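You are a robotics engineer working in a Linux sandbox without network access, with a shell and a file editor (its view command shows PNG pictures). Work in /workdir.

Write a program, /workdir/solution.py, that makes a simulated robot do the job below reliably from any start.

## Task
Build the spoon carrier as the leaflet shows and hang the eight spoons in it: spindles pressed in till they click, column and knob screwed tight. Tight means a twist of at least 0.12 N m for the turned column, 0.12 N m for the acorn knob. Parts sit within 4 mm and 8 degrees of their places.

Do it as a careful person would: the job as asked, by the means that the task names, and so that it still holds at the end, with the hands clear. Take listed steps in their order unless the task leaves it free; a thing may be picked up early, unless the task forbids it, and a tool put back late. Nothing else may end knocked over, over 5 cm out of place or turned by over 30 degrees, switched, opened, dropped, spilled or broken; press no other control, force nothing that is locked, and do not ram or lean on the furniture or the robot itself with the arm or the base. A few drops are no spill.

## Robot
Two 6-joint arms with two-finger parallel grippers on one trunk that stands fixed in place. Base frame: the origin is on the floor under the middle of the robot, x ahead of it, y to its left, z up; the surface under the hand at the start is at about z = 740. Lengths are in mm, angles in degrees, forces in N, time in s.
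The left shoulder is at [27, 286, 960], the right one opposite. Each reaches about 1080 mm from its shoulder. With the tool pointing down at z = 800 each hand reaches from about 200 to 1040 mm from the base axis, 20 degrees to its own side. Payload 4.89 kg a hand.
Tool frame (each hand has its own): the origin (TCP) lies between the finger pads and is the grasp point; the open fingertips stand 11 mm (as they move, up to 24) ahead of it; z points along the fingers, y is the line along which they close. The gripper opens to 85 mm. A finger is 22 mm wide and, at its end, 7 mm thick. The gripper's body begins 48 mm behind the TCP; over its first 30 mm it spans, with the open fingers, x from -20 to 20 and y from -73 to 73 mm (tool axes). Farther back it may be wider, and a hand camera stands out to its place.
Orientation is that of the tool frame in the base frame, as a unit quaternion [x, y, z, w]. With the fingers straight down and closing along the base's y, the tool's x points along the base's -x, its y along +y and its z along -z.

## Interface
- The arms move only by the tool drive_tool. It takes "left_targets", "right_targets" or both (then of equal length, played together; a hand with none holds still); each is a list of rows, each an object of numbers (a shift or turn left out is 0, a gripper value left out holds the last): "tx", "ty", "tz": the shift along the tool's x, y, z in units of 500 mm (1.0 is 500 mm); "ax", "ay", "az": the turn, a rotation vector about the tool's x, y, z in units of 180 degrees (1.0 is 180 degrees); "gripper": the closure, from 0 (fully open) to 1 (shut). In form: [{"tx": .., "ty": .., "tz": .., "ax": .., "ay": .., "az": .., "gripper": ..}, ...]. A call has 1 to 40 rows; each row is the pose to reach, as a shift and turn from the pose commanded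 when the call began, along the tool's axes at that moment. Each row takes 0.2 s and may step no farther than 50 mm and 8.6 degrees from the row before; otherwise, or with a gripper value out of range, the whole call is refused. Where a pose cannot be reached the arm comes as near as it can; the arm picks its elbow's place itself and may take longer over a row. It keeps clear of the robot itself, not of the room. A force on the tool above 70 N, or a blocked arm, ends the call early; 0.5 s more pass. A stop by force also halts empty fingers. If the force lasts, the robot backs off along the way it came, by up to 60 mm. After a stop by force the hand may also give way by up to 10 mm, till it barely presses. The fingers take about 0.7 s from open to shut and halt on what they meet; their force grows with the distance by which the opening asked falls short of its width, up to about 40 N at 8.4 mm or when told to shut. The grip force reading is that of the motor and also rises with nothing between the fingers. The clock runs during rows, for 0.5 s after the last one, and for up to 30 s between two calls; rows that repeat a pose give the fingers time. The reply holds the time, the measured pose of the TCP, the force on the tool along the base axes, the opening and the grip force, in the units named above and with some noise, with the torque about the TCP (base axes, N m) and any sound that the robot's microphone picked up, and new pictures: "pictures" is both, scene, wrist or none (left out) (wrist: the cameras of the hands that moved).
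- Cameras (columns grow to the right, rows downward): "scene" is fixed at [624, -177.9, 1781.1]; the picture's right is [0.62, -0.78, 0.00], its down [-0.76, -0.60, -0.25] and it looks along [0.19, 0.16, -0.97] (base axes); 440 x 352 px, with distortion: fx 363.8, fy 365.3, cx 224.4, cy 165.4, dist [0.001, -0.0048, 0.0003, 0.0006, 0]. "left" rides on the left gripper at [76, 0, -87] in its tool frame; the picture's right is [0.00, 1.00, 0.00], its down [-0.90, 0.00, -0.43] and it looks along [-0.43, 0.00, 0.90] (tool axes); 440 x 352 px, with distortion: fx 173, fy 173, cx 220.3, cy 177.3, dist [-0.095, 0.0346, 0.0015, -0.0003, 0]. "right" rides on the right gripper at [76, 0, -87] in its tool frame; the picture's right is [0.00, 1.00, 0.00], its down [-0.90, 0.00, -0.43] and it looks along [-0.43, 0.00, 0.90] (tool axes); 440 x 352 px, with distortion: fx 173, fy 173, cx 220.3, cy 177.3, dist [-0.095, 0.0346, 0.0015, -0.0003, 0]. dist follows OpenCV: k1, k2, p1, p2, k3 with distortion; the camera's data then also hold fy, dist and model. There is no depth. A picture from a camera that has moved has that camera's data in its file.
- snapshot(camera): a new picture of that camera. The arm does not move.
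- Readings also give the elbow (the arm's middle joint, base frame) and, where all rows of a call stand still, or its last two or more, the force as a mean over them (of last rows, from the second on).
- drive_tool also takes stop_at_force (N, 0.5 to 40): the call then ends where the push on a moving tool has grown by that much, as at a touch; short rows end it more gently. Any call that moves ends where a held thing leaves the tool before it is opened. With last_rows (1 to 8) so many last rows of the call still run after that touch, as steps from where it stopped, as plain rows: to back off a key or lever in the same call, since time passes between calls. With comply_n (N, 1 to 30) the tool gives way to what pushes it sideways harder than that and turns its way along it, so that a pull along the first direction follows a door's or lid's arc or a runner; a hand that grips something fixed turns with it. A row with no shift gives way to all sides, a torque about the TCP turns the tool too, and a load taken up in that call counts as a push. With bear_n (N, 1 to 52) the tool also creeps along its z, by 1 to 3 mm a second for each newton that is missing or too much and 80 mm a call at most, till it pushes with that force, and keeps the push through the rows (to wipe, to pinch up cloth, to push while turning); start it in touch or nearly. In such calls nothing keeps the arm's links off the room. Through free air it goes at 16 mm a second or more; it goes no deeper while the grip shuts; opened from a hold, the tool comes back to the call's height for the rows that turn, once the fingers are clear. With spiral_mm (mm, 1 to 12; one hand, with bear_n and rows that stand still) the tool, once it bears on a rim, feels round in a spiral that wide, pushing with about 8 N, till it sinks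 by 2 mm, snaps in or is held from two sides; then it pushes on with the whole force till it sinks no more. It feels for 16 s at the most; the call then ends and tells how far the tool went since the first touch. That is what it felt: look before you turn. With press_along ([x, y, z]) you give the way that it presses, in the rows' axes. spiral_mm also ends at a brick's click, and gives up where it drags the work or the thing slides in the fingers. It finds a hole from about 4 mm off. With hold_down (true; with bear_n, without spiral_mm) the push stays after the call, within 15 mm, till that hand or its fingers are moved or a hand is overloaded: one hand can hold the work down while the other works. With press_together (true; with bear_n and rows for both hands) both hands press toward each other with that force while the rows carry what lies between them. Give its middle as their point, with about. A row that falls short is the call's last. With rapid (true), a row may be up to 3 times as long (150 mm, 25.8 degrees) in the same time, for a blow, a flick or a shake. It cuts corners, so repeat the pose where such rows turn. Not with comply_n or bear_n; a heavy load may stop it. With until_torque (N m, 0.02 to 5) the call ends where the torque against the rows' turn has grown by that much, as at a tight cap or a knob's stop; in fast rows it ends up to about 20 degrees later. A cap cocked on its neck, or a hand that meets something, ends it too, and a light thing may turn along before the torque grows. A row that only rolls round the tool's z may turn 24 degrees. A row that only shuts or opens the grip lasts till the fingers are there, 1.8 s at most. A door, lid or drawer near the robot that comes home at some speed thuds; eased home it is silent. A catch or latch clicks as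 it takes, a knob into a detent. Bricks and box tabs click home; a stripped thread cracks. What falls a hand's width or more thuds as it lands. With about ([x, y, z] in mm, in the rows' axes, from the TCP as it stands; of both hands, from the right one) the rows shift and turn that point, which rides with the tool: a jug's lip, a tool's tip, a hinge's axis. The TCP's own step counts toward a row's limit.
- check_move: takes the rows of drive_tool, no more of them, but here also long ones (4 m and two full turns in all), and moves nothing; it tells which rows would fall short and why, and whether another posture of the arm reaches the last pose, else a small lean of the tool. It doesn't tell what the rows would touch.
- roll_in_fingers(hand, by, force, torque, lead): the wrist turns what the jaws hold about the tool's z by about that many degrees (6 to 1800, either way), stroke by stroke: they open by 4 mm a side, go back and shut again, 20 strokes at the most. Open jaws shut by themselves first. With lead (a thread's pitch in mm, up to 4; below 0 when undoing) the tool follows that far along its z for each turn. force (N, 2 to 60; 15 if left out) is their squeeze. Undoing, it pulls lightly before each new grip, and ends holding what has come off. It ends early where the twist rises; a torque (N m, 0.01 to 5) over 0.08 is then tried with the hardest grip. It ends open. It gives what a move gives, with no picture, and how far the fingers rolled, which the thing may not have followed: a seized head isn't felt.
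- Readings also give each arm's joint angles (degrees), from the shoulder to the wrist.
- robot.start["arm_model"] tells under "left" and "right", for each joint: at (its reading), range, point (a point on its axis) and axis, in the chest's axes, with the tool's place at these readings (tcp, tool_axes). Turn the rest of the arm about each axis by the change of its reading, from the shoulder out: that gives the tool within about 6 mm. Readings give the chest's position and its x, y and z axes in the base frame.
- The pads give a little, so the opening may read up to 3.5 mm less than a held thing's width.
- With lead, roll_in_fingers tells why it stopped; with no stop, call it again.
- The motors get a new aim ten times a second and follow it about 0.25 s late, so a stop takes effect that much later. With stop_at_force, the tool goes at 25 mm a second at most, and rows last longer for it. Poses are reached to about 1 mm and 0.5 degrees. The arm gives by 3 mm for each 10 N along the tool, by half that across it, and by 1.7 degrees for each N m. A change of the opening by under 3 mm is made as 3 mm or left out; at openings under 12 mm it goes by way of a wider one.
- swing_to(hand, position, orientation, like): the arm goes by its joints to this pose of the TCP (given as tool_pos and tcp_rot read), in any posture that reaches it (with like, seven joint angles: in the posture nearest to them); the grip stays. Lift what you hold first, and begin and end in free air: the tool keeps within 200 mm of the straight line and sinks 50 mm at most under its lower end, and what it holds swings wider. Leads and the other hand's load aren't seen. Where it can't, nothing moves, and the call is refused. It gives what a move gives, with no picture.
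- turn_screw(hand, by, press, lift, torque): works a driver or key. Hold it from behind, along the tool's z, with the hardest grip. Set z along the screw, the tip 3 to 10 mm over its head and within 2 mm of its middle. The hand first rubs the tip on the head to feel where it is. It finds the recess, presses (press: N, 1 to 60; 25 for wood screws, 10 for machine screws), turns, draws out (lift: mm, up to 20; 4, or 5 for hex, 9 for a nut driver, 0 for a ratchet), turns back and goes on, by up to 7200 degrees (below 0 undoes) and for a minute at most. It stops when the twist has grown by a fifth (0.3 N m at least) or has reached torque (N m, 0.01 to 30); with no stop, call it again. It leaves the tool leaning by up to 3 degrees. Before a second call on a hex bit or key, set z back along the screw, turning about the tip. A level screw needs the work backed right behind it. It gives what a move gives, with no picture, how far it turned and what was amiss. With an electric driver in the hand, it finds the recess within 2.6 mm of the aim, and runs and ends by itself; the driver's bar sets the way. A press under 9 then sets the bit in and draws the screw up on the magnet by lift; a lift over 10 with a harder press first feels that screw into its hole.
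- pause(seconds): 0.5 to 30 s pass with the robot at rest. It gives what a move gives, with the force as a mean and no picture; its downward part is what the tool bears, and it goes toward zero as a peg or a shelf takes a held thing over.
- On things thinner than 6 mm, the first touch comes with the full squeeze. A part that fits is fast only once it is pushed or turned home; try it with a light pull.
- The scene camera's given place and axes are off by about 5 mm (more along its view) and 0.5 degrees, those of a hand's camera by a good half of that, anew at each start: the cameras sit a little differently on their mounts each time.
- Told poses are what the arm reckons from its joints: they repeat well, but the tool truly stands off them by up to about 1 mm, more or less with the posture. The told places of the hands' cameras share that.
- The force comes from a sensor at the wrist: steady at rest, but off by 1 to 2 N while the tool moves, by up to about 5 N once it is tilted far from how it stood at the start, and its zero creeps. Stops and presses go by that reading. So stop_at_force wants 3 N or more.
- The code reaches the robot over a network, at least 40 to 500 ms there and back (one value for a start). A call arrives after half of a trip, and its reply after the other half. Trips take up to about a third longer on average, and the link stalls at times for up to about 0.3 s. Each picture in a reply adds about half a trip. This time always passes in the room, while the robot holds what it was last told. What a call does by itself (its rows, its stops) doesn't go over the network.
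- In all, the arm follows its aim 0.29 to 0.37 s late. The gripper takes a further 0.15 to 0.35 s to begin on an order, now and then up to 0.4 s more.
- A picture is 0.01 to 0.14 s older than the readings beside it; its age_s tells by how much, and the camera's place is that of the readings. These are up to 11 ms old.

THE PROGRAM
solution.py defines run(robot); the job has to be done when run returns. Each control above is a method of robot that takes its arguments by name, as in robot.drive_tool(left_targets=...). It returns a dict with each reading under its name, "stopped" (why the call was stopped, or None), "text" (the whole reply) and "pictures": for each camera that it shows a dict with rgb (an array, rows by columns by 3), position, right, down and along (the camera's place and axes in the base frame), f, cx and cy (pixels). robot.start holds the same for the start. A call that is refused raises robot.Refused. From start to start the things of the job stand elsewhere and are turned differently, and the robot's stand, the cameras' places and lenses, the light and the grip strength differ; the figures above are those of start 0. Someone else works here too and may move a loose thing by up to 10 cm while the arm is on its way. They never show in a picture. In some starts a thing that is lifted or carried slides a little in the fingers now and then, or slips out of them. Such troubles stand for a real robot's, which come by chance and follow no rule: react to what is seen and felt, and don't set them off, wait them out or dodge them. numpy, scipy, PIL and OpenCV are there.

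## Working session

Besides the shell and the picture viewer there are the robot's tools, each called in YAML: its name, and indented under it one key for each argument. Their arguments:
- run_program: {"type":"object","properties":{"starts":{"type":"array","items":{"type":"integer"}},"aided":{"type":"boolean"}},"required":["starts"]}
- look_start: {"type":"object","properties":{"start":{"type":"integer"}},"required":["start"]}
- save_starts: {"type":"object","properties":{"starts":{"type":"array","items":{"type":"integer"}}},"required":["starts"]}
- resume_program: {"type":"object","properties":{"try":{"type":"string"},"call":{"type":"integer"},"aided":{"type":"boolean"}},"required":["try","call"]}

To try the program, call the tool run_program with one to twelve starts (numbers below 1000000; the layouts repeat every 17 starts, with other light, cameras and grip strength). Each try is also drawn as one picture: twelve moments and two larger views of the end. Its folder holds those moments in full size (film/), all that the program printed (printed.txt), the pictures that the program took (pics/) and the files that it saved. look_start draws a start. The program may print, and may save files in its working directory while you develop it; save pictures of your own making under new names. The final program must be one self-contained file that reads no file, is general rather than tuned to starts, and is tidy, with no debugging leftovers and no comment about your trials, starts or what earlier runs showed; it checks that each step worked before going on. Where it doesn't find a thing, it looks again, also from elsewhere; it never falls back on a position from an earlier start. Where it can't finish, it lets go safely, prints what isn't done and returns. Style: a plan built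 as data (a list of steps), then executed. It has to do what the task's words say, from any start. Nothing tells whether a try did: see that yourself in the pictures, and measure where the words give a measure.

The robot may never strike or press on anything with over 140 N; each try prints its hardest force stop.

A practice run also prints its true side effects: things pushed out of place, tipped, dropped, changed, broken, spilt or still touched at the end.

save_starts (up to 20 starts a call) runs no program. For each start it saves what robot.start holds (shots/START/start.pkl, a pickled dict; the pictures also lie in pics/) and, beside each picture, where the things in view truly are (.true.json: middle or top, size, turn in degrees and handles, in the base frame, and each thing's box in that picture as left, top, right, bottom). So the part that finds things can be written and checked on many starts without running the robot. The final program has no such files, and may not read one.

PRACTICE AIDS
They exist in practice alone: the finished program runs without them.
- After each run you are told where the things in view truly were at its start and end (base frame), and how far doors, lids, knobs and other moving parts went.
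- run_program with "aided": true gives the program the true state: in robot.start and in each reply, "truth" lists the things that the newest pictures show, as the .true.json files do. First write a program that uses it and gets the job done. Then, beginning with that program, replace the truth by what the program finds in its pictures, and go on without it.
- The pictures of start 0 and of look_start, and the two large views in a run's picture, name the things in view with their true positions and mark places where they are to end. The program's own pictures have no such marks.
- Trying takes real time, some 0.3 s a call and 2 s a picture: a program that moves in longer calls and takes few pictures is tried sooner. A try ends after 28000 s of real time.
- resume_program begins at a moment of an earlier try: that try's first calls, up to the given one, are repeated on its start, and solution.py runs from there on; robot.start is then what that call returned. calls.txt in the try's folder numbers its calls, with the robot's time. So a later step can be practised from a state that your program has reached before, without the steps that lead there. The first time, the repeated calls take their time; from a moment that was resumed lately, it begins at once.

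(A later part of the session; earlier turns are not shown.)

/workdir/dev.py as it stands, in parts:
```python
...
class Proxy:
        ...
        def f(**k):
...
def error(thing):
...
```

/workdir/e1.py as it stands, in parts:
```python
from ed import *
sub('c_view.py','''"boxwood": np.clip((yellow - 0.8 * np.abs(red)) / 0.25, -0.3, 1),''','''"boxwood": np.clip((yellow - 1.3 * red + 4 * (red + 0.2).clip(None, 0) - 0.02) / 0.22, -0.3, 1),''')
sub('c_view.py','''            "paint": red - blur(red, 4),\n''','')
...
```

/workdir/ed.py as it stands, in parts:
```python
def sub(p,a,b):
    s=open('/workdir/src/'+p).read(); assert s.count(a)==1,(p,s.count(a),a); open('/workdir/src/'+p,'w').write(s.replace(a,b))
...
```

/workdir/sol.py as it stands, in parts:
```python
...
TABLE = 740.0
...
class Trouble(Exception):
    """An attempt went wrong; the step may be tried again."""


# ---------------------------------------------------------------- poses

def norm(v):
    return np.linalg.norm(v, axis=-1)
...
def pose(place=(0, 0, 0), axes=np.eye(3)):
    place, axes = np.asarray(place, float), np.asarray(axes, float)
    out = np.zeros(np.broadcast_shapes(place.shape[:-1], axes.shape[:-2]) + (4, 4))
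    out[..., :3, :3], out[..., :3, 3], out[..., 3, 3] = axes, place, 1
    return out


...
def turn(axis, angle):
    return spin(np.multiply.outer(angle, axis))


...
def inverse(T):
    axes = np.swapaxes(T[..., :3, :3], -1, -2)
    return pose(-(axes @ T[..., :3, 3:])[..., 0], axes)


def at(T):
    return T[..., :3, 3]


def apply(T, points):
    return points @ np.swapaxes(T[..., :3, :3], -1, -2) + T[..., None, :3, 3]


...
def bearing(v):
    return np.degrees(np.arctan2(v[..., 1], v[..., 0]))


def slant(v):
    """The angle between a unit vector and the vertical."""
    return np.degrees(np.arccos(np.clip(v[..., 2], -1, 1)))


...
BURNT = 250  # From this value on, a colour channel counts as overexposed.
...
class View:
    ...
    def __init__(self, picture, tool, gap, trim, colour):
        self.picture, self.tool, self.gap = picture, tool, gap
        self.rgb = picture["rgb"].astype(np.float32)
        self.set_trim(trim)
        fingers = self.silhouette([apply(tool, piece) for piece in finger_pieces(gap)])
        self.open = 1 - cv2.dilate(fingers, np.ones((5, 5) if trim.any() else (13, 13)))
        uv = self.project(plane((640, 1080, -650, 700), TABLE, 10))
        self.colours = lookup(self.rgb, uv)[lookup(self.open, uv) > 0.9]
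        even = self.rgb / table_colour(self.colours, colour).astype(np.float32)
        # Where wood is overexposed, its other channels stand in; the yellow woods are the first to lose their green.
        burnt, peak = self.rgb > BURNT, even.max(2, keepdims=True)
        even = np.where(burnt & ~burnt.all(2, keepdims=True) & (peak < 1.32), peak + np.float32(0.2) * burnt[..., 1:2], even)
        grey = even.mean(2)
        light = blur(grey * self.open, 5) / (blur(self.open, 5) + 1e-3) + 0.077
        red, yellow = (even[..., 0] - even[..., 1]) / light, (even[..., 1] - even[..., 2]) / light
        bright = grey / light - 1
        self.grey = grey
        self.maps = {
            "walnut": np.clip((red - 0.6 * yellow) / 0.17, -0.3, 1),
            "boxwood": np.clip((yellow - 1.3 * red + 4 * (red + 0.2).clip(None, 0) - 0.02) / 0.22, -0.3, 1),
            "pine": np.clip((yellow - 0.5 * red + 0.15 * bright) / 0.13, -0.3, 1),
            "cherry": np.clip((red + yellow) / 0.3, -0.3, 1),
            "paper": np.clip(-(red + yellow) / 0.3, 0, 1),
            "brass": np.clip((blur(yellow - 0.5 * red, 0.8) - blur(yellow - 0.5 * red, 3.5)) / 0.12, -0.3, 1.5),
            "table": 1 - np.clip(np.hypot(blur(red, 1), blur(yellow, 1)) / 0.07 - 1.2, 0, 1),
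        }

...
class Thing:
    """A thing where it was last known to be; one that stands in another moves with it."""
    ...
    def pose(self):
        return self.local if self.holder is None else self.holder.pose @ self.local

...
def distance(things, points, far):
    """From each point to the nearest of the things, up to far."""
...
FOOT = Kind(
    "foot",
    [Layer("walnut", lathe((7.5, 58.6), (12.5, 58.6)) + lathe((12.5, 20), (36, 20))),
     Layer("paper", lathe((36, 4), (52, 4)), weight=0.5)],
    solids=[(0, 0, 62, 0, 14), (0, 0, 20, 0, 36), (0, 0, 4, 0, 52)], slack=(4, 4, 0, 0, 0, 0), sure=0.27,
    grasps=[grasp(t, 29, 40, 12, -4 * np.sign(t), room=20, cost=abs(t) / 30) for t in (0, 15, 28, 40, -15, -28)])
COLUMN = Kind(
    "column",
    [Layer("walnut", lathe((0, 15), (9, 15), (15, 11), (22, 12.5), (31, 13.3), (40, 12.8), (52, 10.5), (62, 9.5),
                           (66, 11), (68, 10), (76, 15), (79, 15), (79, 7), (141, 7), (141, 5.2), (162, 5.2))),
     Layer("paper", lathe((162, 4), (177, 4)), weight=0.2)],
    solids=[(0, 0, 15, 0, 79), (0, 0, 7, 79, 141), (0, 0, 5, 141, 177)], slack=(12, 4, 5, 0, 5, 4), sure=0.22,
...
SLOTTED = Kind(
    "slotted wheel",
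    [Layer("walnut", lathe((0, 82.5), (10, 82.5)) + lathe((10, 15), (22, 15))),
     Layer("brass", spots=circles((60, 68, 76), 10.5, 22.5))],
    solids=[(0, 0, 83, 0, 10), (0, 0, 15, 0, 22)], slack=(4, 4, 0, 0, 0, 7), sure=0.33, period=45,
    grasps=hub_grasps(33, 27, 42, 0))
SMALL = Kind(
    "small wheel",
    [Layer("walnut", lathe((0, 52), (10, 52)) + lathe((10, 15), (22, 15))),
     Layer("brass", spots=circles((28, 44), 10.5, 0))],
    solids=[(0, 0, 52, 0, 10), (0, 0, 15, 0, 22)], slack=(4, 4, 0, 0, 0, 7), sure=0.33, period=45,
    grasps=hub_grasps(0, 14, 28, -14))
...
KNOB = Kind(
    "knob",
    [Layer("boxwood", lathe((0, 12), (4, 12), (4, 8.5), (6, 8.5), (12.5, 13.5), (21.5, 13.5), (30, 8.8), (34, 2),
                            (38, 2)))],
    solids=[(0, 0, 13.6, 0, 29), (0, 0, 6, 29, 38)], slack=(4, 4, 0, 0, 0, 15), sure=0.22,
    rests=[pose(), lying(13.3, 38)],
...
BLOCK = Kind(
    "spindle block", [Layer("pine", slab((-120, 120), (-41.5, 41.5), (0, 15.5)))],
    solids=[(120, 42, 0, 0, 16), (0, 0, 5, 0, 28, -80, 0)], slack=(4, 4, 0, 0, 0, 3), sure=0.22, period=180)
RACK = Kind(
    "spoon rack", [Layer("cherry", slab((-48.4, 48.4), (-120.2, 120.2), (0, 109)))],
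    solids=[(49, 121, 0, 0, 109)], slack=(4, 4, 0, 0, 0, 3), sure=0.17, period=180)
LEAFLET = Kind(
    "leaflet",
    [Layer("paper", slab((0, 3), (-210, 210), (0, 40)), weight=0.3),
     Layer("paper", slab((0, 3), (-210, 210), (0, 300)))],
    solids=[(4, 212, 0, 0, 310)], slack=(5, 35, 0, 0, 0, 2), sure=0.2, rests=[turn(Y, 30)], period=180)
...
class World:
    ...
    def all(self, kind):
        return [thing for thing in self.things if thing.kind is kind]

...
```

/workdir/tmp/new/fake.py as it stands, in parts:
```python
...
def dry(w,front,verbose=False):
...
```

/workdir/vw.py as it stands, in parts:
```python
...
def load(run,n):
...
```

```bash
cd /workdir; cat src/h_job.py
```

```text
# ---------------------------------------------------------------- looking

WHOLE_TABLE = np.array([620, 1130, -600, 680])

# For the left hand's camera, mirrored for the right: its place, and the tool's heading and lean.
OVERVIEWS = [((700, 260, 1090), 0, 8), ((840, 300, 1120), -95, 22), ((850, 150, 1130), -150, 10),
             ((830, 130, 1060), 80, 22)]


def overview(cell):
    """Pictures of the whole table from both hands, from other places each time."""
    views = []
    for hand in sorted(HANDS, key=lambda hand: hand != cell.arm.name):
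        arm, side, own = cell.use(hand), HANDS[hand], []
        for place, heading, lean in OVERVIEWS:
            place = np.multiply(place, (1, side, 1)) + RANDOM.uniform((-60, -60, 0), (0, 60, 18)) * bool(arm.overviews)
            tool = pose(place) @ turn(Z, heading * side) @ turn(Y, lean) @ DOWN @ pose(-CAMERA)
            if np.isfinite(cell.world.price(hand, tool[None, None], 85, wanted=20)[0]):
                arm.travel(tool, 85)
                own.append(arm.look())
        views += arm.calibrated(own)
    return views


def survey(cell):
    """Finds all the things on the table."""
    views, things = overview(cell), []
    for kind in (LEAFLET, RACK, BLOCK, SLOTTED, SMALL, FOOT, COLUMN, KNOB):
        T, score = search(kind, views, things, (880, 1220, -400, 400) if kind is LEAFLET else WHOLE_TABLE, kind.rests)
        if score < kind.sure:
            raise Trouble(f"the {kind.name} wasn't found")
        if kind is BLOCK:
            spindles = [Layer("boxwood", moved(SPINDLE.pieces, *SUPPLY[SPINDLE][1]))]
            T = max(T, T @ turn(Z, 180), key=lambda T: fit(spindles, T, views, (1, 1, 0, 0, 0, 0), T)[1])
        things.append(Thing(kind, T))
    cell.world.front, cell.world.things = front_edge(views, things), things
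    for kind, (holder, places, *_) in SUPPLY.items():
        things += [Thing(kind, local, cell.world.one(holder)) for local in places]


def on_top(kind, views, others, area):
    """Fits of a part that lies on top of one of the holders or wheels."""
    for base in others:
        outline = apply(base.pose, base.kind.points)[:, :2]
        low, high = np.maximum(outline.min(0), area[::2]), np.minimum(outline.max(0), area[1::2])
        if base.kind in (BLOCK, RACK, SLOTTED, SMALL) and (high > low + 6).all():
            height = at(base.pose)[2] + base.kind.solids[0][4] - TABLE
            T, score = search(kind, views, [other for other in others if other is not base], np.c_[low, high].ravel(),
                              shift(Z, height) @ kind.rests, [base])
            if distance([base], at(T @ kind.middle) - 10 * Z, 5) < 5:
                yield T, score


def locate(world, thing, views, area):
    """The best account that the pictures give of a thing: its score, its pose, and its seat if it fell into one."""
    kind = thing.kind
    known = [other for other in world.without(thing) if not other.lost]
    family = [other for other in known if other.root is thing.root]
    others = [other for other in known if other not in family]
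    alike = [other for other in others if other.kind.material in (kind.material, "paper")]
    views = [view.without(alike) for view in views]
    rests = kind.rests if thing.holder is None else [shift(Z, at(thing.local)[2])]
    fits = [search(kind, views, others, area, rests, family)]
    loose = kind in ASSEMBLY and thing.holder is None
    if loose and kind in SUPPLY:
        fits += on_top(kind, views, others, area)
    accounts = [(score, T, None) for T, score in fits]
    if loose:
        guesses = [T for T, _ in fits] + [thing.pose] + (rods(kind, views, area) if kind.slender else [])
        fits = [fit_freely(kind, guess, views, others) for guess in guesses]
        if kind is SPOON:
            fits.append(fit_freely(kind, max(fits, key=lambda f: f[1])[0] @ turn(Z, 180), views, others))
        accounts += [(0.85 * score - 0.02, T, None) for T, score in fits]
        for seat in world.seats(ASSEMBLY, kind) + (world.seats(SUPPLY, kind) if kind in SUPPLY else []):
            if thing.lost and norm((at(seat.pose) - thing.middle)[:2]) < 60:
                for guess in seat.pose @ turn(Z, [-15, 0, 15] if kind.period == 45 else [0]):
                    T, score = fit(kind.layers, guess, views, (1.5, 1.5, 2, 1.5, 1.5, kind.slack[5]), guess, others)
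                    accounts.append((score, T, seat))
    if kind.slender:
        accounts = [(score * min(filled(kind, T, views, others) / 0.75, 1) ** 2, T, seat)
                    for score, T, seat in accounts]
    return max(((score * (world.inland(at(T @ kind.middle)) > 4), T, seat) for score, T, seat in accounts),
               key=lambda account: account[0])


def find(cell, thing, arm=None):
    """Measures a thing from close by; if it isn't there, looks around it and then over the whole table."""
    world, arm, views = cell.world, arm or cell.use_nearest(thing), []
    wanted = 3 if thing.kind in SUPPLY or thing.lost else 2
    for _ in range(14):
        arm.travel(viewpoint(world, arm.name, arm.pose, thing, views, arm.held), 85 if arm.held is None else None)
        views.append(arm.look())
        if len(views) < wanted:
            continue
        before = thing.middle
        score, T, seat = locate(world, thing, views[-4:], np.repeat(before[:2], 2) + (-140, 140, -140, 140))
        if score >= thing.kind.sure and seat is not None:
            return thing.put(seat.pose if thing.kind in SUPPLY else T, seat.holder)
        if score >= thing.kind.sure:
            world.update(thing, T)
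            if norm(thing.middle - before) < 30:
                thing.lost = False
                return
            views = []
        elif len(views) > 4 and arm.held is None:
            score, T, _ = locate(world, thing, overview(cell), WHOLE_TABLE)
            if score >= 0.6 * thing.kind.sure:
                world.update(thing, T)
            arm, views = cell.use_nearest(thing), []
    thing.lost = True
    raise Trouble(f"the {thing.kind.name} wasn't found")


def confirm(world, thing, view):
    """Tells whether one picture shows a thing about where it was, and corrects its pose."""
    slack = np.multiply(thing.kind.slack, (1, 1, 0, 0, 0, 1)).clip(0, 7 if thing.kind in DISCS else 1.5)
    T, score = fit(thing.kind.layers, thing.pose, [view], slack, pose(thing.middle), world.without(thing))
    if score < 0.8 * thing.kind.sure or norm(at(T @ thing.kind.middle) - thing.middle) > 12:
        thing.lost = True
    elif thing.kind in DISCS:
        world.update(thing, T)
    return not thing.lost


# ---------------------------------------------------------------- handling

def close_on(arm, part, tool, hold):
    """Brings the open fingers around a part and shuts them; for a thin one that lies, they first feel the ground."""
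    arm.line(tool @ shift(Z, -BACK_OFF + 6))
    if arm.feel(tool @ shift(Z, np.r_[np.linspace(6 - BACK_OFF, 0, 10), 0]), 7) and norm(at(arm.pose) - at(tool)) > 3:
        problem = "the fingers met something on their way to"
    else:
        if part.kind in SUPPLY and abs(part.pose[2, 2]) < 0.1 and arm.lower(3):
            arm.drive([arm.pose @ shift(Z, fingertip(hold.opening) - fingertip(hold.width) - 0.3)] * 2)
        arm.grip(0)
        if abs(arm.gap - hold.width) < 4:
            return
        problem = "the fingers didn't close properly on"
        arm.grip(hold.opening)
    arm.back_off()
    part.root.lost = True
    part.put(part.pose, lost=True)
    raise Trouble(f"{problem} the {part.kind.name}")


def pick(arm, move):
    part, hold, origin = move.part, move.grasp, seat_of(move.part)
    arm.travel(part.pose @ move.take @ hold.pose @ shift(Z, -BACK_OFF), hold.opening)
    if not confirm(arm.world, part.root, arm.look()):
        raise Trouble(f"the {part.root.kind.name} isn't where it was")
    close_on(arm, part, part.pose @ move.take @ hold.pose, hold)
    local = inverse(arm.pose) @ part.pose @ move.take
    part.local, part.holder = shift(Y, -at(local @ hold.pose)[1]) @ local, arm
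    arm.line(shift(Z, origin.rise) @ arm.pose, 14)


def settle(arm, tool, seat):
    """Lowers the held part by feel till the tool is at a pose; where the part lands on a rim, feels for the hole."""
    def above():
        return at(arm.pose)[2] - at(tool)[2]

    arm.line(shift(Z, seat.depth + 11) @ tool, 18)
    for _ in range(4):
        touched, rim = arm.lower(max(above(), 0) + 7), above()
        if not touched or rim < seat.play or arm.held.kind is SPOON:
            return (touched or seat.sink > 0) and rim < seat.play
        arm.bear(8, 2, spiral_mm=4)
        if above() > rim - 3:
            break
    return False


def press(arm, deep):
    """Presses the held spindle till it clicks; it gets the hard pushes only where it stands deep enough."""
    for force in (20, 32, 44) if deep else (20,):
        if not arm.clicked:
            arm.bear(force, 7)
    return arm.clicked


def place(cell, seat, give, hold):
    """Sets the held part into a seat and lets go; where it doesn't go in, it tries on either side of that spot."""
    arm, world = cell.arm, cell.world
    part = arm.held
    watch = seat.holder is not None and part.kind in SUPPLY and slant(-(seat.pose @ hold.pose)[:3, 2]) < 45
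    offsets = [(0, 0, 0), (0, 0, 0), (3, 0, 0), (-3, 0, 0), (0, 3, 0), (0, -3, 0)][:6 if part.kind is SPOON else 4]
    for offset in offsets:
        def tool():
            return seat.pose @ give @ pose(offset) @ inverse(part.local)

        arm.travel(shift(Z, seat.rise) @ tool())
        if watch and not confirm(world, seat.holder, arm.look()):
            find(cell, seat.holder, arm)
            continue
        arm.line(shift(Z, seat.rise) @ tool())
        arm.sounds = ""
        seated = settle(arm, tool(), seat)
        if seat.in_carrier and part.kind is SPINDLE:
            seated = press(arm, seated)
        if seated or not seat.in_carrier and offset == offsets[-1]:
            if seated and seat.holder is not None:
                part.put(shift(Z, -seat.sink) @ seat.pose, seat.holder)
            else:
                part.put(part.pose, lost=not seated)
            arm.grip(hold.opening)
            arm.back_off()
            return
        arm.line(shift(Z, seat.rise) @ tool(), 14)
    raise Trouble(f"the {part.kind.name} didn't go into its place")


def drag(cell, part):
    """Pulls a part that the fingers can't get around into the open, under their shut tips."""
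    hand, tool, pull = plan_drag(cell.world, part)
    arm = cell.use(hand)
    arm.travel(shift(Z, 6) @ tool @ shift(Z, -BACK_OFF), 0)
    arm.line(shift(Z, 6) @ tool, 14)
    part.lost = True
    if arm.lower(12):
        start = arm.pose
        arm.feel(pose(np.linspace(0, 1, 20)[:, None] * pull - 2 * Z) @ start, 20)
        part.local = pose((at(arm.pose) - at(start)) * (1, 1, 0)) @ part.local
    arm.line(shift(Z, 8) @ arm.pose)
    arm.back_off()


def carry(cell, parts, seats):
    """Brings one of the parts to one of the seats; first measures what the working hand hasn't seen yet."""
    world, fresh = cell.world, set()
    for _ in range(16):
        move = plan_move(world, parts, seats, cell.arm.name)
        if move is None:
            if parts[0].holder is not None:
                raise Trouble(f"no way was found to take a {parts[0].kind.name} to its place")
            drag(cell, parts[0])
            find(cell, parts[0])
            fresh = {cell.arm}
            continue
        arm, part, seat = cell.use(move.hand), move.part, move.seat
        if part.holder is None and arm not in fresh:
            find(cell, part, arm)
            if seat.holder is not None:
                find(cell, world.carrier() if seat.in_carrier else seat.holder, cell.use(move.hand))
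            fresh.add(arm)
        elif part.holder is not None and arm not in part.holder.seen_by:
            find(cell, part.holder, arm)
            part.holder.seen_by.add(arm)
        else:
            pick(arm, move)
            place(cell, seat, move.give, move.grasp)
            if seat in seats:
                return
            parts, fresh = [part], set()
    raise Trouble(f"the {parts[0].kind.name} didn't get to its place")


def mount(cell, kind, count=1):
    """Sees to it that so many parts of a kind sit in the carrier; a stray one goes first if a hand can take it."""
    world = cell.world
    while len(world.mounted(kind)) < count:
        seats = world.seats(ASSEMBLY, kind)
        stock = [part for part in world.all(kind) if part.holder is not None and part not in world.mounted(kind)]
        choices = [[part] for part in world.all(kind) if part.holder is None] + [stock] * bool(stock)
        ready = (parts for parts in choices if len(choices) == 1 or plan_move(world, parts, seats, cell.arm.name))
        carry(cell, next(ready, choices[0]), seats)


def from_above(cell, part, hold):
    """Chooses a hand, and its pose in a mounted part's frame, for turning that part from above."""
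    tools = (part.pose @ part.kind.turns @ hold.pose)[:, None] @ shift(Z, np.linspace(0, -BACK_OFF, 4))
    costs = np.array([cell.world.price(hand, tools, hold.opening, [part]) + 2 * (hand != cell.arm.name)
                      + np.abs(posture(hand, tools[:, 0]).roll) / 50 for hand in HANDS])
    if not np.isfinite(costs.min()):
        raise Trouble(f"no hand reaches the {part.kind.name} from above")
    h, k = np.unravel_index(costs.argmin(), costs.shape)
    return cell.use(list(HANDS)[h]), part.kind.turns[k] @ hold.pose


# ---------------------------------------------------------------- the steps of the job

LEAD = 1.25  # The pitch of both threads.
SNUG, TIGHT = 0.14, 0.2  # In N m; the task asks for 0.12.


def set_foot(cell):
    """Clears a site that both hands reach and sets the foot there."""
    world, foot = cell.world, cell.world.one(FOOT)
    world.site = choose_site(world)
    for part, near in in_the_way(world, world.site).items():
        if near:
            carry(cell, [part], resting_places(world, part))
    if norm(at(foot.pose) - world.site) > 6:
        carry(cell, [foot], [Seat(None, pose(world.site))])
    # The slots are to lie on either side of the one heading that the wrist can't roll to.
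    hand = min(HANDS, key=lambda hand: norm(world.one(RACK).middle - shoulder(hand)))
    roll = posture(hand, pose(world.site + 160 * Z) @ DOWN).roll
    foot.put(pose((*at(foot.pose)[:2], TABLE)) @ turn(Z, 22.5 - HANDS[hand] * roll))


def stand_knob(cell):
    """Stands the knob up near the site while the carrier isn't in the way, so that it can be taken from above."""
    knob = cell.world.one(KNOB)
    if upright(knob.pose):
        find(cell, knob)
    if not upright(knob.pose):
        carry(cell, [knob], free_spots(cell.world, knob, pose(), 12))


def twist(arm):
    """Bears down, so that the foot can't spin, and turns slowly; tells whether the torque rose to TIGHT."""
    arm.grip(0)
    stopped = arm.drive(shift(Z, -3) @ arm.pose @ turn(Z, np.arange(-2, 19).clip(0) * 0.6), until_torque=TIGHT)
    if not stopped:
        arm.drive([shift(Z, 2.5) @ arm.pose] * 2)
    return "torque grew" in (stopped or "")


def screw_on(cell, kind, hold, turns):
    """Stands the column or the knob on its thread and screws it tight."""
    mount(cell, kind)
    world, part = cell.world, cell.world.one(kind)
    arm, grip = from_above(cell, part, hold)
    arm.travel(part.pose @ grip @ shift(Z, -BACK_OFF), hold.opening)
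    if not confirm(world, world.carrier(), arm.look()):
        raise Trouble("the carrier isn't where it was")
    close_on(arm, part, part.pose @ grip, hold)
    seated, stops, tight = ASSEMBLY[kind][1][0] @ shift(Z, -turns * LEAD), 0, False
    for _ in range(int(turns / 2) + 5):
        to_go = (at(part.local) - at(seated))[2] / LEAD * 360
        stopped = arm.call("roll_in_fingers", hand=arm.name, by=float(np.clip(to_go + 90, 180, 720)), lead=LEAD,
                           torque=SNUG, force=25)
        part.local = shift(Z, -arm.reply["fingers rolled"] / 360 * LEAD) @ part.local
        stops = stops + 1 if "rose to the torque" in (stopped or "") else 0
        tight = (stopped or to_go < 0) and twist(arm) or stops == 2
        if tight:
            break
    arm.grip(hold.opening)
    arm.back_off()
    if not tight:
        raise Trouble(f"the {kind.name} didn't get tight")
    part.local = seated


def press_home(cell, part):
    """Presses a spindle that has fallen into a hole of the wheel."""
    hold = SPINDLE.grasps[0]
    arm, grip = from_above(cell, part, hold)
    arm.travel(part.pose @ grip @ shift(Z, -BACK_OFF), hold.opening)
    close_on(arm, part, part.pose @ grip, hold)
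    arm.sounds = ""
    press(arm, True)
    arm.grip(hold.opening)
    arm.back_off()


def clear_hands(cell):
    cell.use(None)


def set_down(cell):
    """Puts the held part in a place where it can wait."""
    world, arm, part = cell.world, cell.arm, cell.arm.held
    hold = Grasp(inverse(part.local), arm.gap, min(arm.gap + 13, 85))
    seats = resting_places(world, part)
    costs, turns = handling(world, part.kind, seats, [part], [hold], [arm.name])
    if not np.isfinite(costs.min()):
        raise Trouble(f"there is nowhere to set down the {part.kind.name}")
    place(cell, seats[costs.argmin()], part.kind.turns[turns.flat[costs.argmin()]], hold)


def recover(cell):
    """After a mishap: sets down what is held and looks for what isn't where it was."""
    if cell.arm.held is not None:
        set_down(cell)
    for thing in cell.world.things:
        if thing.lost and (thing.kind is FOOT or thing.kind in SUPPLY):
            find(cell, cell.world.carrier())
        if thing.lost:
            find(cell, thing)
            if thing in cell.world.mounted(SPINDLE):
                press_home(cell, thing)


def lower_and_open(cell):
    arm = cell.arm
    arm.lower(at(arm.pose)[2] - TABLE - 10)
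    arm.held.put(arm.held.pose)
    arm.grip(min(arm.gap + 16, 85))
    arm.back_off()


def let_go(cell):
    """Sets down what is still held, or else lowers it till it touches, and takes both hands away."""
    for action in (set_down, lower_and_open, clear_hands):
        try:
            if cell.arm.held is not None or action is clear_hands:
                action(cell)
        except Trouble as trouble:
            print(f"While letting go: {trouble}.")


@dataclass
class Step:
    name: str
    action: object
    arguments: tuple = ()


PLAN = [
    Step("find the parts", survey),
    Step("set the foot where both hands reach it", set_foot),
    Step("stand the knob ready", stand_knob),
    Step("screw the column tight onto the foot", screw_on, (COLUMN, grasp(0, 135, 14, 14, room=20), 4.0)),
    Step("slide the slotted wheel onto the column", mount, (SLOTTED,)),
    *[Step(f"press in spindle {n}", mount, (SPINDLE, n)) for n in range(1, 9)],
    Step("set the small wheel onto the spindles", mount, (SMALL,)),
    Step("screw the knob tight", screw_on, (KNOB, grasp(0, 17, 27, 15), 6.4)),
    *[Step(f"hang spoon {n}", mount, (SPOON, n)) for n in range(1, 9)],
    Step("take the hands away", clear_hands),
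]
ATTEMPTS = 10


def attempt(cell, step):
    """Carries out a step, again after a mishap; tells whether it was done."""
    for _ in range(ATTEMPTS):
        try:
            recover(cell)
            step.action(cell, *step.arguments)
            return True
        except Trouble as trouble:
            print(f"While trying to {step.name}: {trouble}.")
    return False


def run(robot):
    cell = Cell(robot)
    for index, step in enumerate(PLAN):
        if not attempt(cell, step):
            let_go(cell)
            print("Not done: " + "; ".join(step.name for step in PLAN[index:-1]) + ".")
            return
    print("The carrier is built and the eight spoons hang in it.")
```

```bash
cd /workdir; cat dev.py; echo ------; cat fake.py; echo ------; cat ed.py; echo -----; cat w9.py; echo ----; cat lg.sh
```

```text
# ================================================================ DEVELOPMENT WRAPPER
import pickle, time, traceback, os, contextlib, io
np.set_printoptions(precision=1, suppress=True, linewidth=200)
LOGF = None
STATE = dict(n=0, truth=None, clock=0)
TRUE_NAME = {"foot": "round foot", "column": "turned column", "knob": "acorn knob", "slotted wheel": "slotted wheel",
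             "small wheel": "small wheel", "spindle": "turned spindle", "spoon": "boxwood spoon"}
KINDS = {k.name: k for k in (LEAFLET, RACK, BLOCK, SLOTTED, SMALL, FOOT, COLUMN, KNOB, SPINDLE, SPOON)}


def log(*a):
    LOGF.write(" ".join(str(x) for x in a) + "\n"); LOGF.flush()


class Capped(Exception): pass


class Proxy:
    def __init__(s, robot):
        s.r, s.start, s.Refused = robot, robot.start, robot.Refused

    def __getattr__(s, name):
        def f(**k):
            STATE["n"] += 1
            try:
                rep = getattr(s.r, name)(**k)
            except s.r.Refused as e:
                log(" ", STATE["n"], name, "REFUSED", e); raise
            h = k.get("hand") or k.get("camera") or ("left" if "left_targets" in k else "right")
            if rep.get("truth") is not None: STATE["truth"] = rep["truth"]
            opt = {a: b for a, b in k.items() if "targets" not in a and a not in ("hand", "camera")}
            rows = k.get(h + "_targets")
            if name != "snapshot":
                q = Rotation.from_quat(rep[h + "_tcp_rot"]).as_matrix()
                log(" ", STATE["n"], f"{rep['clock']:.0f}s", h[0], name[:5], len(rows) if rows else "", opt or "", np.array(rep[h + "_tool_pos"]),
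                    f"lean{slant(-q[:, 2]):.0f}", "F", np.array(rep[h + "_wrist_force"]), f"Tz{rep[h + '_ft_torque'][2]:.2f}", "gap", rep[h + "_finger_gap"],
                    *(["STOP", rep["stopped"]] if rep["stopped"] else []), *(["HEARD", rep["heard"]] if rep.get("heard") else []),
                    *(["rolled", rep.get("fingers rolled")] if name == "roll_in_fingers" else []))
                STATE["clock"] = rep["clock"]
                if rep["clock"] > CAP: raise Capped()
                extra = [l for l in rep["text"].split("\n") if l.split(":")[0] not in rep and "joints allow" not in l and l != rep["stopped"] and not l.startswith("stopped")]
                extra += [f"{a}={b}" for a, b in rep.items() if not a.startswith(("left_", "right_", "chest")) and a not in ("text", "pictures", "clock", "stopped", "truth", "heard", "fingers rolled", "strokes") and "joints allow" not in a and not a.startswith("stopped in")]
                if extra: log("     TEXT", extra)
            return rep
        return f


def dump_world(world):
    ix = lambda h: None if h is None else world.things.index(h) if isinstance(h, Thing) else h.name
    return dict(things=[(t.kind.name, t.local.copy(), ix(t.holder), t.lost, False, t.pose.copy()) for t in world.things],
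                front=world.front, site=world.site)


def error(thing):
    tr = STATE["truth"]
    if not tr: return ""
    tr = tr["things"] if isinstance(tr, dict) else tr
    if thing.kind in (BLOCK, RACK):
        kids = [t for t in CELL.world.things if t.holder is thing]
        return "kid " + error(kids[0]) if kids else ""
    c = [t for t in tr if t["name"] == TRUE_NAME.get(thing.kind.name)]
    if not c: return "(no truth)"
    t = min(c, key=lambda t: norm(thing.middle - t["centre"]))
    out = f"err {thing.middle - t['centre']} tilt {slant(thing.pose[:3, 2]):.0f}/{t['tilt']}"
    if thing.kind is SPOON: out += f" yaw {bearing(thing.pose[:3, 0]):.0f},{bearing(thing.pose[:3, 2]):.0f}/{t['yaw']} xz {thing.pose[2, 0]:.1f}"
    if thing.kind.period == 45: out += f" dyaw {wrap(bearing(thing.pose[:3, 0]) - t['yaw'], 45):.1f}"
    return out


def instrument():
    g = globals()
    _look, _fit = Arm.look, fit
    scores = []

    def look(arm):
        v = _look(arm)
        pickle.dump(dict(pic={k: x for k, x in v.picture.items() if k != "rgb"}, png=cv2.imencode(".png", v.picture["rgb"])[1], hand=arm.name, tool=v.tool, gap=arm.gap, trim=arm.trim,
                         colour=arm.table_colour, truth=STATE["truth"], world=dump_world(arm.world)), open(f"v{STATE['n']:04d}.pkl", "wb"))
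        log(" ", STATE["n"], "look")
        return v
    Arm.look = look

    def fit2(*a, **k):
        r = _fit(*a, **k); scores.append(round(r[1], 2)); return r
    g["fit"] = fit2

    def traced(name, thing_of, show_scores=True):
        f = g[name]

        def w(*a, **k):
            th = thing_of(*a); before = th.pose.copy(); scores.clear()
            try:
                return f(*a, **k)
            finally:
                d = inverse(before) @ th.pose
                log(name.upper(), th.kind.name, scores if show_scores else max(scores or [0]), "moved", th.middle - at(before @ th.kind.middle),
                    f"{norm(rotation_vector(d)):.1f}deg", error(th))
        g[name] = w
    traced("confirm", lambda w, t, *a: t)
    traced("find", lambda c, t, *a: t, False)
    _locate = locate

    def locate2(w, th, *a):
        r = _locate(w, th, *a); log("  locate", th.kind.name, at(r[1] @ th.kind.middle), f"tilt {slant(r[1][:3, 2]):.0f} {r[0]:.2f}", "seat" if r[2] else "")
        if th.kind is SPOON and th.holder is None: log("    facing", "down" if r[1][2, 0] > .5 else "up" if r[1][2, 0] < -.5 else "side")
        pass; return r
    g["locate"] = locate2
    _pick = pick

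    def pick2(arm, m):
        log("PICK", m.part.kind.name, arm.name, "grasp", [x is m.grasp for x in m.part.kind.grasps].index(True), m.part.middle, "->", at(m.seat.pose), m.seat.holder and m.seat.holder.kind.name)
        return _pick(arm, m)
    g["pick"] = pick2
    _settle = settle

    def settle2(arm, tool, seat):
        r = _settle(arm, tool, seat); log("SETTLE", r, at(arm.pose) - at(tool)); return r
    g["settle"] = settle2
    _drag = drag

    def drag2(cell, part):
        before = part.middle; log("DRAG", part.kind.name, before); _drag(cell, part); log("DRAGGED to", part.middle)
    g["drag"] = drag2
    _twist = twist

    def twist2(*a):
        r = _twist(*a); log("TWIST", r); return r
    g["twist"] = twist2
    _init = Trouble.__init__

    def init(s, *a):
        _init(s, *a); log("TROUBLE", *a, "<", " ".join(f.name for f in traceback.extract_stack()[-8:-1] if f.name not in ("w", "f")))
    Trouble.__init__ = init


def dropper(cell, seed):
    """practice only: opens the fingers at a random moment of chosen carries, to exercise the recovery"""
    rng = np.random.default_rng(seed)
    plan = {k: set(rng.choice(8 if k in ("spindle", "spoon") else 1, n, replace=False).tolist()) if n >= 1 else set(np.flatnonzero(rng.random(2) < (n, n / 2)).tolist()) for k, n in DROPS.items()} if rng.random() < DROP_SHARE else {}
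    log("DROPPLAN", plan)
    g = globals(); _pick, _call, _mount = pick, Arm.call, mount
    count, fuse = {}, [None]

    def pick3(arm, m):
        k = m.part.kind.name; n = count.get(k, 0)
        fresh = m.part.holder is not None or m.part.kind not in SUPPLY
        count[k] = n + fresh
        fuse[0] = rng.uniform(0.4, 4.2) if fresh and n in plan.get(k, ()) else None
        return _pick(arm, m)

    def call3(arm, control, **o):
        key = arm.name + "_targets"
        if fuse[0] is not None and arm.held is not None and key in o and "gripper" not in o[key][0] and "bear_n" not in o:
            rows = o[key]
            if len(rows) * 0.2 + 1.0 > fuse[0]:
                i = int(fuse[0] / 0.2); fuse[0] = None
                rows = (rows + rows[-1:] * 9)[:i + 4]
                rows = [dict(r, gripper=1 - (arm.gap + 10) / 85) if n >= i else r for n, r in enumerate(rows)]
                part = arm.held; local = part.local; part.put(part.pose)
                _call(arm, control, **{key: rows})
                part.local, part.holder = local, arm
                log("DEVDROP", arm.held.kind.name, arm.held.middle)
                return arm.drive([arm.pose], 0)
            fuse[0] -= len(rows) * 0.2 + 1.0
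        return _call(arm, control, **o)

    def mount3(cell, kind, count=1):
        return _mount(cell, kind, count - (8 - len(cell.world.all(kind)) if kind in SUPPLY else 0))
    g["pick"], Arm.call = pick3, call3
    for st in PLAN:
        if st.action is _mount: st.action = mount3


def run(robot):
    global LOGF, CELL
    LOGF = open("log.txt", "w")
    instrument()
    CELL = cell = Cell(Proxy(robot))
    first = 0
    if DROPS: globals()["ATTEMPTS"] = 6
    if DROPS: dropper(cell, int(robot.start["left_tool_pos"][0] * 10 + robot.start["right_tool_pos"][0] * 1000))
    if RESUME:
        s = pickle.load(open(RESUME, "rb")); first = s["step"]; STATE["n"] = s["n"]
        w = cell.world; w.front, w.site = s["world"]["front"], s["world"]["site"]
        w.things = [Thing(KINDS[t[0]], t[1], None, t[3]) for t in s["world"]["things"]]
        for th, t in zip(w.things, s["world"]["things"]):
            th.holder = None if t[2] is None else cell.arms[t[2]] if isinstance(t[2], str) else w.things[t[2]]
        for h, (trim, col) in s["cams"].items(): cell.arms[h].trim, cell.arms[h].table_colour = trim, col
        cell.arm = cell.arms[s["arm"]]
    for index, step in enumerate(PLAN):
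        if index < first or index in SKIP: continue
        if index > LAST:
            try:
                globals()["CAP"] = 99999; find(cell, cell.world.carrier())
                tr = STATE["truth"]; tr = tr["things"] if isinstance(tr, dict) else tr
                print("spindles z/tilt", *[f"{t['centre'][2]:.0f}/{t['tilt']}" for t in tr if t["name"] == "turned spindle"])
                cell.use(None)
            except Trouble: pass
            print("stopped before", step.name); return
        log("STEP", index, step.name, "call", STATE["n"], f"cpu {time.process_time():.0f}")
        pickle.dump(dict(step=index, n=STATE["n"], world=dump_world(cell.world), arm=cell.arm.name,
                         cams={h: (a.trim, a.table_colour) for h, a in cell.arms.items()}), open(f"s{index:02d}.pkl", "wb"))
        try:
            with contextlib.redirect_stdout(io.StringIO()): ok = attempt(cell, step)
        except Capped:
            log("CAPPED"); print("capped in", step.name); return
        except Exception:
            log(traceback.format_exc()); print("CRASH", traceback.format_exc()[-400:]); return
        strays = [t for t in cell.world.things if t.kind in SUPPLY and t.holder is None]
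        if not ok and DROPS and strays and cell.arm.held is None:
            log("GIVEN UP ON", strays[0].kind.name); print("gave up a", strays[0].kind.name); cell.world.things.remove(strays[0]); continue
        if not ok:
            let_go(cell); print("NOT DONE", step.name); log("NOT DONE"); return
    if DROPS:
        try:
            for hand, heading in (("left", 50), ("right", -50)):
                arm = cell.use(hand)
                arm.travel(pose(at(cell.world.one(FOOT).pose) + 90 * Z) @ turn(Z, -heading) @ turn(Y, -62) @ DOWN @ shift(Z, -260) @ turn(Z, 0) @ pose(-CAMERA * (1, 1, 0)), 85); arm.look()
            cell.use(None)
        except (Trouble, Capped): pass
    log("DONE"); print("DONE", STATE["clock"])
------
"""kinematic dry run: planning only"""
import sol,sys,time,pickle
from sol import *
np.set_printoptions(precision=1,suppress=True,linewidth=170)
class Fake:
    class Refused(Exception): pass
    def __init__(s):
        s.T={'left':pose((536,165,1004))@DOWN,'right':pose((632,-267,1092))@DOWN};s.g={'left':85.,'right':85.};s.t=0;s.start=s.rep();s.width=0;s.n=0
    def rep(s,**k):
        d=dict(stopped=None,clock=s.t)
        for h in HANDS: d.update({h+'_tool_pos':at(s.T[h]),h+'_tcp_rot':Rotation.from_matrix(s.T[h][:3,:3]).as_quat(),h+'_finger_gap':s.g[h],h+'_ft_torque':[0,0,0]})
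        d.update(k);return d
    def drive_tool(s,**k):
        h='left' if 'left_targets' in k else 'right';rows=k[h+'_targets'];assert len(rows)<=40
        P=np.array([s.T[h]]+[s.T[h]@pose(np.array([r['tx'],r['ty'],r['tz']])*500)@spin(np.array([r['ax'],r['ay'],r['az']])*180) for r in rows])
        D=inverse(P[:-1])@P[1:];assert norm(at(D)).max()<48 and norm(rotation_vector(D)).max()<8.2,(norm(at(D)).max(),norm(rotation_vector(D)).max())
        s.T[h]=P[-1];s.t+=.2*len(rows)+.8
        if 'stop_at_force' in k and s.cell.arms[h].held is not None: s.T[h]=shift(Z,7)@P[-1];return s.rep(stopped='force') if len(rows)<21 or norm(at(D[-1]))<.1 else (s.T.__setitem__(h,P[-1]) or s.rep())
        if 'gripper' in rows[-1]: s.g[h]=max((1-rows[-1]['gripper'])*85,s.width)
        if 'bear_n' in k: return s.rep(heard='snap',stopped='x')
        if 'until_torque' in k: return s.rep(stopped='torque grew')
        return s.rep()
    def roll_in_fingers(s,**k): s.t+=140;return s.rep(stopped='x',**{'fingers rolled':720})
def dry(w,front,verbose=False):
    r=Fake();cell=Cell(r);r.cell=cell;W=cell.world;K={k.name:k for k in (LEAFLET,RACK,BLOCK,SLOTTED,SMALL,FOOT,COLUMN,KNOB)}
    W.things=[Thing(K[n],T) for n,T in w];W.front=front
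    b=W.one(BLOCK)
    if b.pose[1,0]>0: b.local=b.local@turn(Z,180)
    for kind,(holder,places,*_) in SUPPLY.items(): W.things+=[Thing(kind,l,W.one(holder)) for l in places]
    class V:
        def __init__(s,arm): s.eye=at(arm.pose@pose(CAMERA));r.t+=.5;r.n+=1
    Arm.look=lambda a:V(a);sol.confirm=lambda *a:True
    sol.locate=lambda w,t,*a:(1,t.pose,None)
    def co(arm,part,tool,hold):
        r.width=hold.width;CO(arm,part,tool,hold);r.width=0
    def tw(arm):
        return .2
    log=[]
    def pk(arm,m):
        c=handling(W,m.part.kind,[seat_of(m.part)],[m.part],[m.grasp],[arm.name])[0].min();c2=handling(W,m.part.kind,[m.seat],[m.part],[m.grasp],[arm.name])[0].min()
        j=[g is m.grasp for g in m.part.kind.grasps].index(True)
        log.append(f"{m.part.kind.name[:3]}{'' if m.seat.in_carrier else '>'}:{arm.name[0]}{j}/{c:.0f}/{c2:.0f}");PK(arm,m)
    sol.close_on,sol.pick,sol.twist=co,pk,tw
    t=time.time();ok=True
    for st in PLAN[1:]:
        if not attempt(cell,st): ok=False;break
    print('OK' if ok else 'FAIL',W.site[:2].round(),f'{r.t:.0f}s {r.n}pics cpu{time.time()-t:.0f}',' '.join(log),flush=True)
    return ok
CO,PK=sol.close_on,sol.pick
if __name__=='__main__':
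    W=pickle.load(open('tmp/worlds.pkl','rb'))
    for i in map(int,sys.argv[1:]):
        print(i,end=' ');dry(W[i][:-1],W[i][-1][1])
------
def sub(p,a,b):
    s=open('/workdir/src/'+p).read(); assert s.count(a)==1,(p,s.count(a),a); open('/workdir/src/'+p,'w').write(s.replace(a,b))
def between_(p,a,z,b):
    s=open('/workdir/src/'+p).read(); i=s.index(a); j=s.index(z,i); open('/workdir/src/'+p,'w').write(s[:i]+b+s[j:])
-----
from vw import *
W=pickle.load(open('tmp/worlds.pkl','rb'))
print([n for n,T in W[0]])
for i in range(17):
    print(i,*[f"{T[0,3]:.0f},{T[1,3]:.0f}/{bearing(T[:3,1])-90:.0f}" for n,T in W[i]])
C=[]
for f in glob.glob('shots/*/start.pkl'):
    s=pickle.load(open(f,'rb'));C.append([*s['chest position'],*np.ravel(s['chest axes']),*s['left_tool_pos'],*s['right_tool_pos'],*s['left_tcp_rot'],*s['right_tcp_rot'],*s['left_joint angles'],*s['right_joint angles']])
print(np.min(C,0));print(np.max(C,0))
----
# usage: sh lg.sh RUN FROMSTEP TOSTEP [all]
d=$(ls -d /workdir/runs/*$1 | tail -1)
awk "/^STEP $2 /,/^STEP $3 /" $d/log.txt | if [ -z "$4" ]; then grep -v "^  [0-9]* .* drive [0-9]*  \|'stop_at_force': 7.*gap [0-9.]*$\|^  search"; else cat; fi | grep -v " look$" | sed -e "s/'lead': 1.25, //" -e "s/np.float64//g" -e "s/; the commanded.*one//" -e "s/; the commanded.*//" -e "s/, 'press_along.*]}/}/" -e "s/stopped in row//" -e "s/the force on the tool changed by as much as was asked/force/" -e "s/<.* attempt/</" -e "s/moved \[0. 0. 0.\] 0.0deg//" -e "s/'stop_at_force': /sf/" -e "s/the .* tool went since the first touch//" -e "s/([a-z]* hand)//" -e "s/  */ /g" | cut -c1-190
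```

```bash
cd /workdir; export OMP_NUM_THREADS=1; cp -r src src_old5; cat > tmp/e.py <<'EOF'
from ed import *
sub('c_view.py','''        burnt, peak = self.rgb > BURNT, even.max(2, keepdims=True)
        even = np.where(burnt & ~burnt.all(2, keepdims=True) & (peak < 1.32), peak + np.float32(0.2) * burnt[..., 1:2], even)
''','''        burnt, peak = self.rgb > BURNT, even.max(2, keepdims=True)
        wood = ~burnt.all(2, keepdims=True) & (peak < 1.32)
        even = np.where(burnt & wood, peak + np.float32(0.2) * burnt[..., 1:2], even)
''')
sub('a_base.py','''    """An attempt went wrong; the step may be tried again."""
''','''    """An attempt went wrong; the step may be tried again."""


# A picture that shows too little can also end an attempt in a numerical error.
MISHAPS = (Trouble, ValueError, IndexError, cv2.error)
''')
sub('h_job.py','''        except Trouble as trouble:
            print(f"While letting go''','''        except MISHAPS as trouble:
            print(f"While letting go''')
sub('h_job.py','''        except Trouble as trouble:
            print(f"While trying''','''        except MISHAPS as trouble:
            print(f"While trying''')
EOF
PYTHONPATH=. python tmp/e.py; sh build.sh; awk 'length>120' sol.py; python w9.py
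```

```text
['leaflet', 'spoon rack', 'spindle block', 'slotted wheel', 'small wheel', 'foot', 'column', 'knob', 'front']
0 1095,64/5 842,-269/-11 932,282/82 749,339/-26 715,20/-10 889,-42/0 1025,287/-116 975,-236/-88 602,0/0
1 1068,97/4 802,-309/1 926,276/63 727,386/-2 695,228/2 844,-56/0 1012,133/-171 991,-150/-221 602,0/0
2 978,219/1 895,-182/19 882,363/87 717,459/12 859,64/15 711,-193/0 615,191/71 731,145/75 602,0/0
3 1108,-6/1 916,-308/-10 880,217/88 720,286/-9 705,13/34 899,-80/0 1000,108/-77 724,-159/-149 602,0/0
4 1071,160/-12 889,-84/-12 937,336/83 724,386/-18 674,215/-0 696,-8/0 704,123/37 728,-261/8 602,0/0
5 1076,-59/-3 804,-250/26 892,257/81 745,382/36 764,2/11 926,-18/0 999,395/-189 721,210/89 602,0/0
6 1100,-81/-1 901,-357/-13 898,175/-89 734,329/-29 734,-14/-7 910,-125/0 950,-62/50 691,-421/-233 602,0/0
7 1038,110/10 824,-277/14 925,278/83 722,307/-2 697,-31/2 846,11/0 668,142/-3 901,-101/-195 602,0/0
8 1092,-37/-5 831,-267/19 926,250/87 717,315/-27 717,41/-8 948,20/0 1041,319/-115 723,-63/-43 602,0/0
9 1090,140/-4 801,-166/-3 922,309/-84 743,457/-25 714,217/-6 965,71/0 735,63/67 921,-190/88 602,0/0
10 1082,76/-1 853,-222/-23 899,320/-90 706,317/11 772,80/4 984,77/0 941,335/-32 728,-114/-156 602,0/0
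11 1083,-27/-2 879,-272/8 915,259/83 729,429/-15 722,149/-8 685,-292/0 888,6/30 848,-24/-184 602,0/0
12 1094,112/1 830,-215/-17 906,352/-89 700,473/-11 698,217/-19 886,68/0 1002,236/50 986,-107/-219 602,0/0
13 1038,28/-14 853,-180/18 904,342/84 704,564/21 752,260/19 776,86/0 887,567/-75 913,37/-49 602,0/0
14 1113,5/0 757,-160/32 900,327/-89 721,444/3 737,214/-1 999,-9/0 823,224/-66 748,110/-156 602,0/0
15 1060,53/-15 884,-136/-17 885,379/77 708,499/7 701,115/21 905,105/0 719,469/-98 790,-320/-61 602,0/0
16 1042,-75/-11 856,-316/-0 913,292/-81 706,359/32 682,125/21 716,-195/0 941,330/-195 864,-103/-70 602,0/0
[  -0.2   -0.3  959.7    1.     0.     0.     0.     1.     0.     0.     0.     1.   376.8   93.4 1003.2  376.1 -638.2 1002.9   -0.     1.    -0.    -0.    -0.     1.
   -0.    -0.   -53.7  -18.9    0.    79.5   87.3   89.8  -53.7  -55.   -18.3    0.    79.7   94.2   89.9  -54.9]
[   0.2    0.2  960.3    1.     0.     0.     0.     1.     0.     0.     0.     1.   714.8  626.7 1143.8  708.7 -158.5 1112.9    0.     1.     0.     0.     0.     1.
    0.     0.    20.3   23.2    0.   122.7  110.5   90.1   20.6   14.4   23.5    0.   121.4  110.3   90.2   14.4]
```

```bash
cd /workdir; export OMP_NUM_THREADS=1; cat > rl.py <<'EOF'
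"""random layouts for kinematic dry runs"""
import fake,sys,pickle
from sol import *
K={k.name:k for k in (LEAFLET,RACK,BLOCK,SLOTTED,SMALL,FOOT,COLUMN,KNOB)}
W=pickle.load(open('tmp/worlds.pkl','rb'))
def gaps(w):
    th=[Thing(K[n],T) for n,T in w]
    out={}
    for i,a in enumerate(th):
        p=apply(a.pose,a.kind.points).copy();p[:,2]=TABLE+5
        out[a.kind.name]=[round(float(distance([b],p,200).min())) for b in th[:i]]
    return out
def make(seed,gap=14):
    r=np.random.default_rng(seed);U=r.uniform
    while True:
        th=[]
        def put(kind,f):
            for _ in range(60):
                t=Thing(kind,f());p=apply(t.pose,kind.points).copy()
                if kind is LEAFLET: th.append(t);return True
                p[:,2]=TABLE+5
                lf=th[0];l=apply(inverse(pose(at(lf.pose))@turn(Z,bearing(lf.pose[:3,1])-90)),p)
                if ((l[:,0]>-gap)&(np.abs(l[:,1])<210+gap)).any(): continue
                if p[:,0].min()>606 and distance(th[1:],p,200).min()>gap and all(distance([t],np.c_[apply(o.pose,o.kind.points)[:,:2],np.full(len(o.kind.points),TABLE+5)],200).min()>gap for o in th[1:]): th.append(t);return True
        P=lambda x,y,yaw:pose((U(*x),U(*y),TABLE))@turn(Z,U(*yaw))
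        if (put(LEAFLET,lambda:P((970,1120),(-90,230),(-15,15))@LEAFLET.rests[0]) and put(RACK,lambda:P((740,930),(-370,-70),(-30,35)))
            and put(BLOCK,lambda:P((860,950),(160,400),(60,120))) and put(SLOTTED,lambda:P((690,770),(260,580),(0,45)))
            and put(SMALL,lambda:P((660,870),(-50,280),(0,45))) and put(FOOT,lambda:P((670,1010),(-310,130),(0,1)))
            and put(COLUMN,lambda:P((640,1040),(-100,570),(0,360))@COLUMN.rests[0]) and put(KNOB,lambda:P((660,1000),(-430,230),(0,360))@KNOB.rests[1])):
            return [(t.kind.name,t.pose) for t in th]
if __name__=='__main__':
    if sys.argv[1]=='gaps':
        for i in range(17): print(i,gaps(W[i][:-1]), at(W[i][6][1]@COLUMN.middle).round(), slant(W[i][7][1][:3,2]).round())
    else:
        for s in range(int(sys.argv[1]),int(sys.argv[2])):
            print(s,end=' ');fake.dry(make(s),W[0][-1][1])
EOF
python rl.py gaps | sed -e "s/'//g" -e 's/leaflet: \[\], //' -e 's/spoon //;s/spindle //;s/ wheel//g;s/, / /g'
```

```text
0 {rack: [198] block: [100 200] slotted: [200 200 65] small: [200 138 166 186] foot: [152 52 149 200 74] column: [37 200 1 175 200 117] knob: [152 64 200 200 200 146 200]} [987. 207. 755.] 90.0
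1 {rack: [200] block: [55 200] slotted: [200 200 104] small: [200 200 93 26] foot: [172 74 158 200 200] column: [48 200 26 200 133 96] knob: [85 126 200 200 200 79 200]} [925. 119. 755.] 90.0
2 {rack: [95] block: [46 200] slotted: [175 200 44] small: [66 73 128 200] foot: [200 70 200 200 186] column: [200 200 164 27 200 200] knob: [200 200 114 199 88 200 97]} [643. 275. 755.] 90.0
3 {rack: [123] block: [180 200] slotted: [200 200 39] small: [200 200 102 139] foot: [148 43 117 200 104] column: [63 141 69 200 200 73] knob: [200 159 200 200 111 129 200]} [1019.   22.  755.] 90.0
4 {rack: [75] block: [111 179] slotted: [200 200 94] small: [200 200 155 43] foot: [200 97 200 200 114] column: [200 147 33 111 28 59] knob: [200 81 200 200 200 180 200]} [775. 176. 755.] 90.0
5 {rack: [174] block: [164 200] slotted: [200 200 41] small: [200 75 107 200] foot: [90 108 92 200 53] column: [200 200 18 4 200 200] knob: [200 200 108 56 159 200 199]} [912. 408. 755.] 90.0
6 {rack: [121] block: [158 200] slotted: [200 200 43] small: [200 200 89 200] foot: [128 48 123 200 97] column: [33 171 68 200 156 12] knob: [200 135 200 200 200 200 200]} [1006.    6.  755.] 90.0
7 {rack: [200] block: [24 200] slotted: [193 200 81] small: [200 98 200 200] foot: [146 101 96 180 45] column: [182 200 37 73 107 55] knob: [165 54 200 200 130 39 200]} [756. 137. 755.] 90.0
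8 {rack: [183] block: [143 200] slotted: [200 200 87] small: [200 155 132 139] foot: [87 132 50 200 122] column: [111 200 1 200 200 77] knob: [200 76 200 200 45 158 200]} [1004.  239.  755.] 90.0
9 {rack: [200] block: [116 200] slotted: [200 200 47] small: [200 200 123 108] foot: [58 103 62 200 179] column: [200 101 81 153 20 134] knob: [167 60 200 200 200 169 200]} [769. 145. 755.] 90.0
10 {rack: [131] block: [140 200] slotted: [200 200 69] small: [200 138 96 111] foot: [36 147 71 200 103] column: [0 200 0 145 200 129] knob: [200 100 200 200 137 200 200]} [1016.  288.  770.] 90.0
11 {rack: [148] block: [139 200] slotted: [200 200 84] small: [200 200 84 146] foot: [200 87 200 200 200] column: [40 140 77 200 154 200] knob: [200 118 157 200 137 200 44]} [965.  50. 755.] 90.0
12 {rack: [182] block: [140 200] slotted: [200 200 80] small: [200 200 117 121] foot: [147 107 106 200 129] column: [7 200 41 200 200 141] knob: [99 49 200 200 200 108 200]} [1059.  303.  755.] 90.0
13 {rack: [78] block: [144 200] slotted: [200 200 114] small: [200 200 49 173] foot: [200 98 101 200 65] column: [200 200 0 86 170 200] knob: [92 85 175 200 200 79 200]} [909. 482. 761.] 90.0
14 {rack: [200] block: [165 200] slotted: [200 200 53] small: [200 195 71 96] foot: [52 178 165 200 200] column: [200 183 18 160 21 62] knob: [200 122 146 200 42 200 100]} [859. 143. 755.] 90.0
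15 {rack: [66] block: [200 200] slotted: [200 200 75] small: [200 157 143 200] foot: [101 58 90 200 94] column: [200 200 120 0 126 200] knob: [200 74 200 200 200 200 200]} [706. 381. 756.] 90.0
16 {rack: [92] block: [123 200] slotted: [200 200 69] small: [200 200 161 100] foot: [200 33 200 200 200] column: [200 200 0 0 200 200] knob: [143 59 200 200 200 98 200]} [855. 353. 771.] 90.0
```

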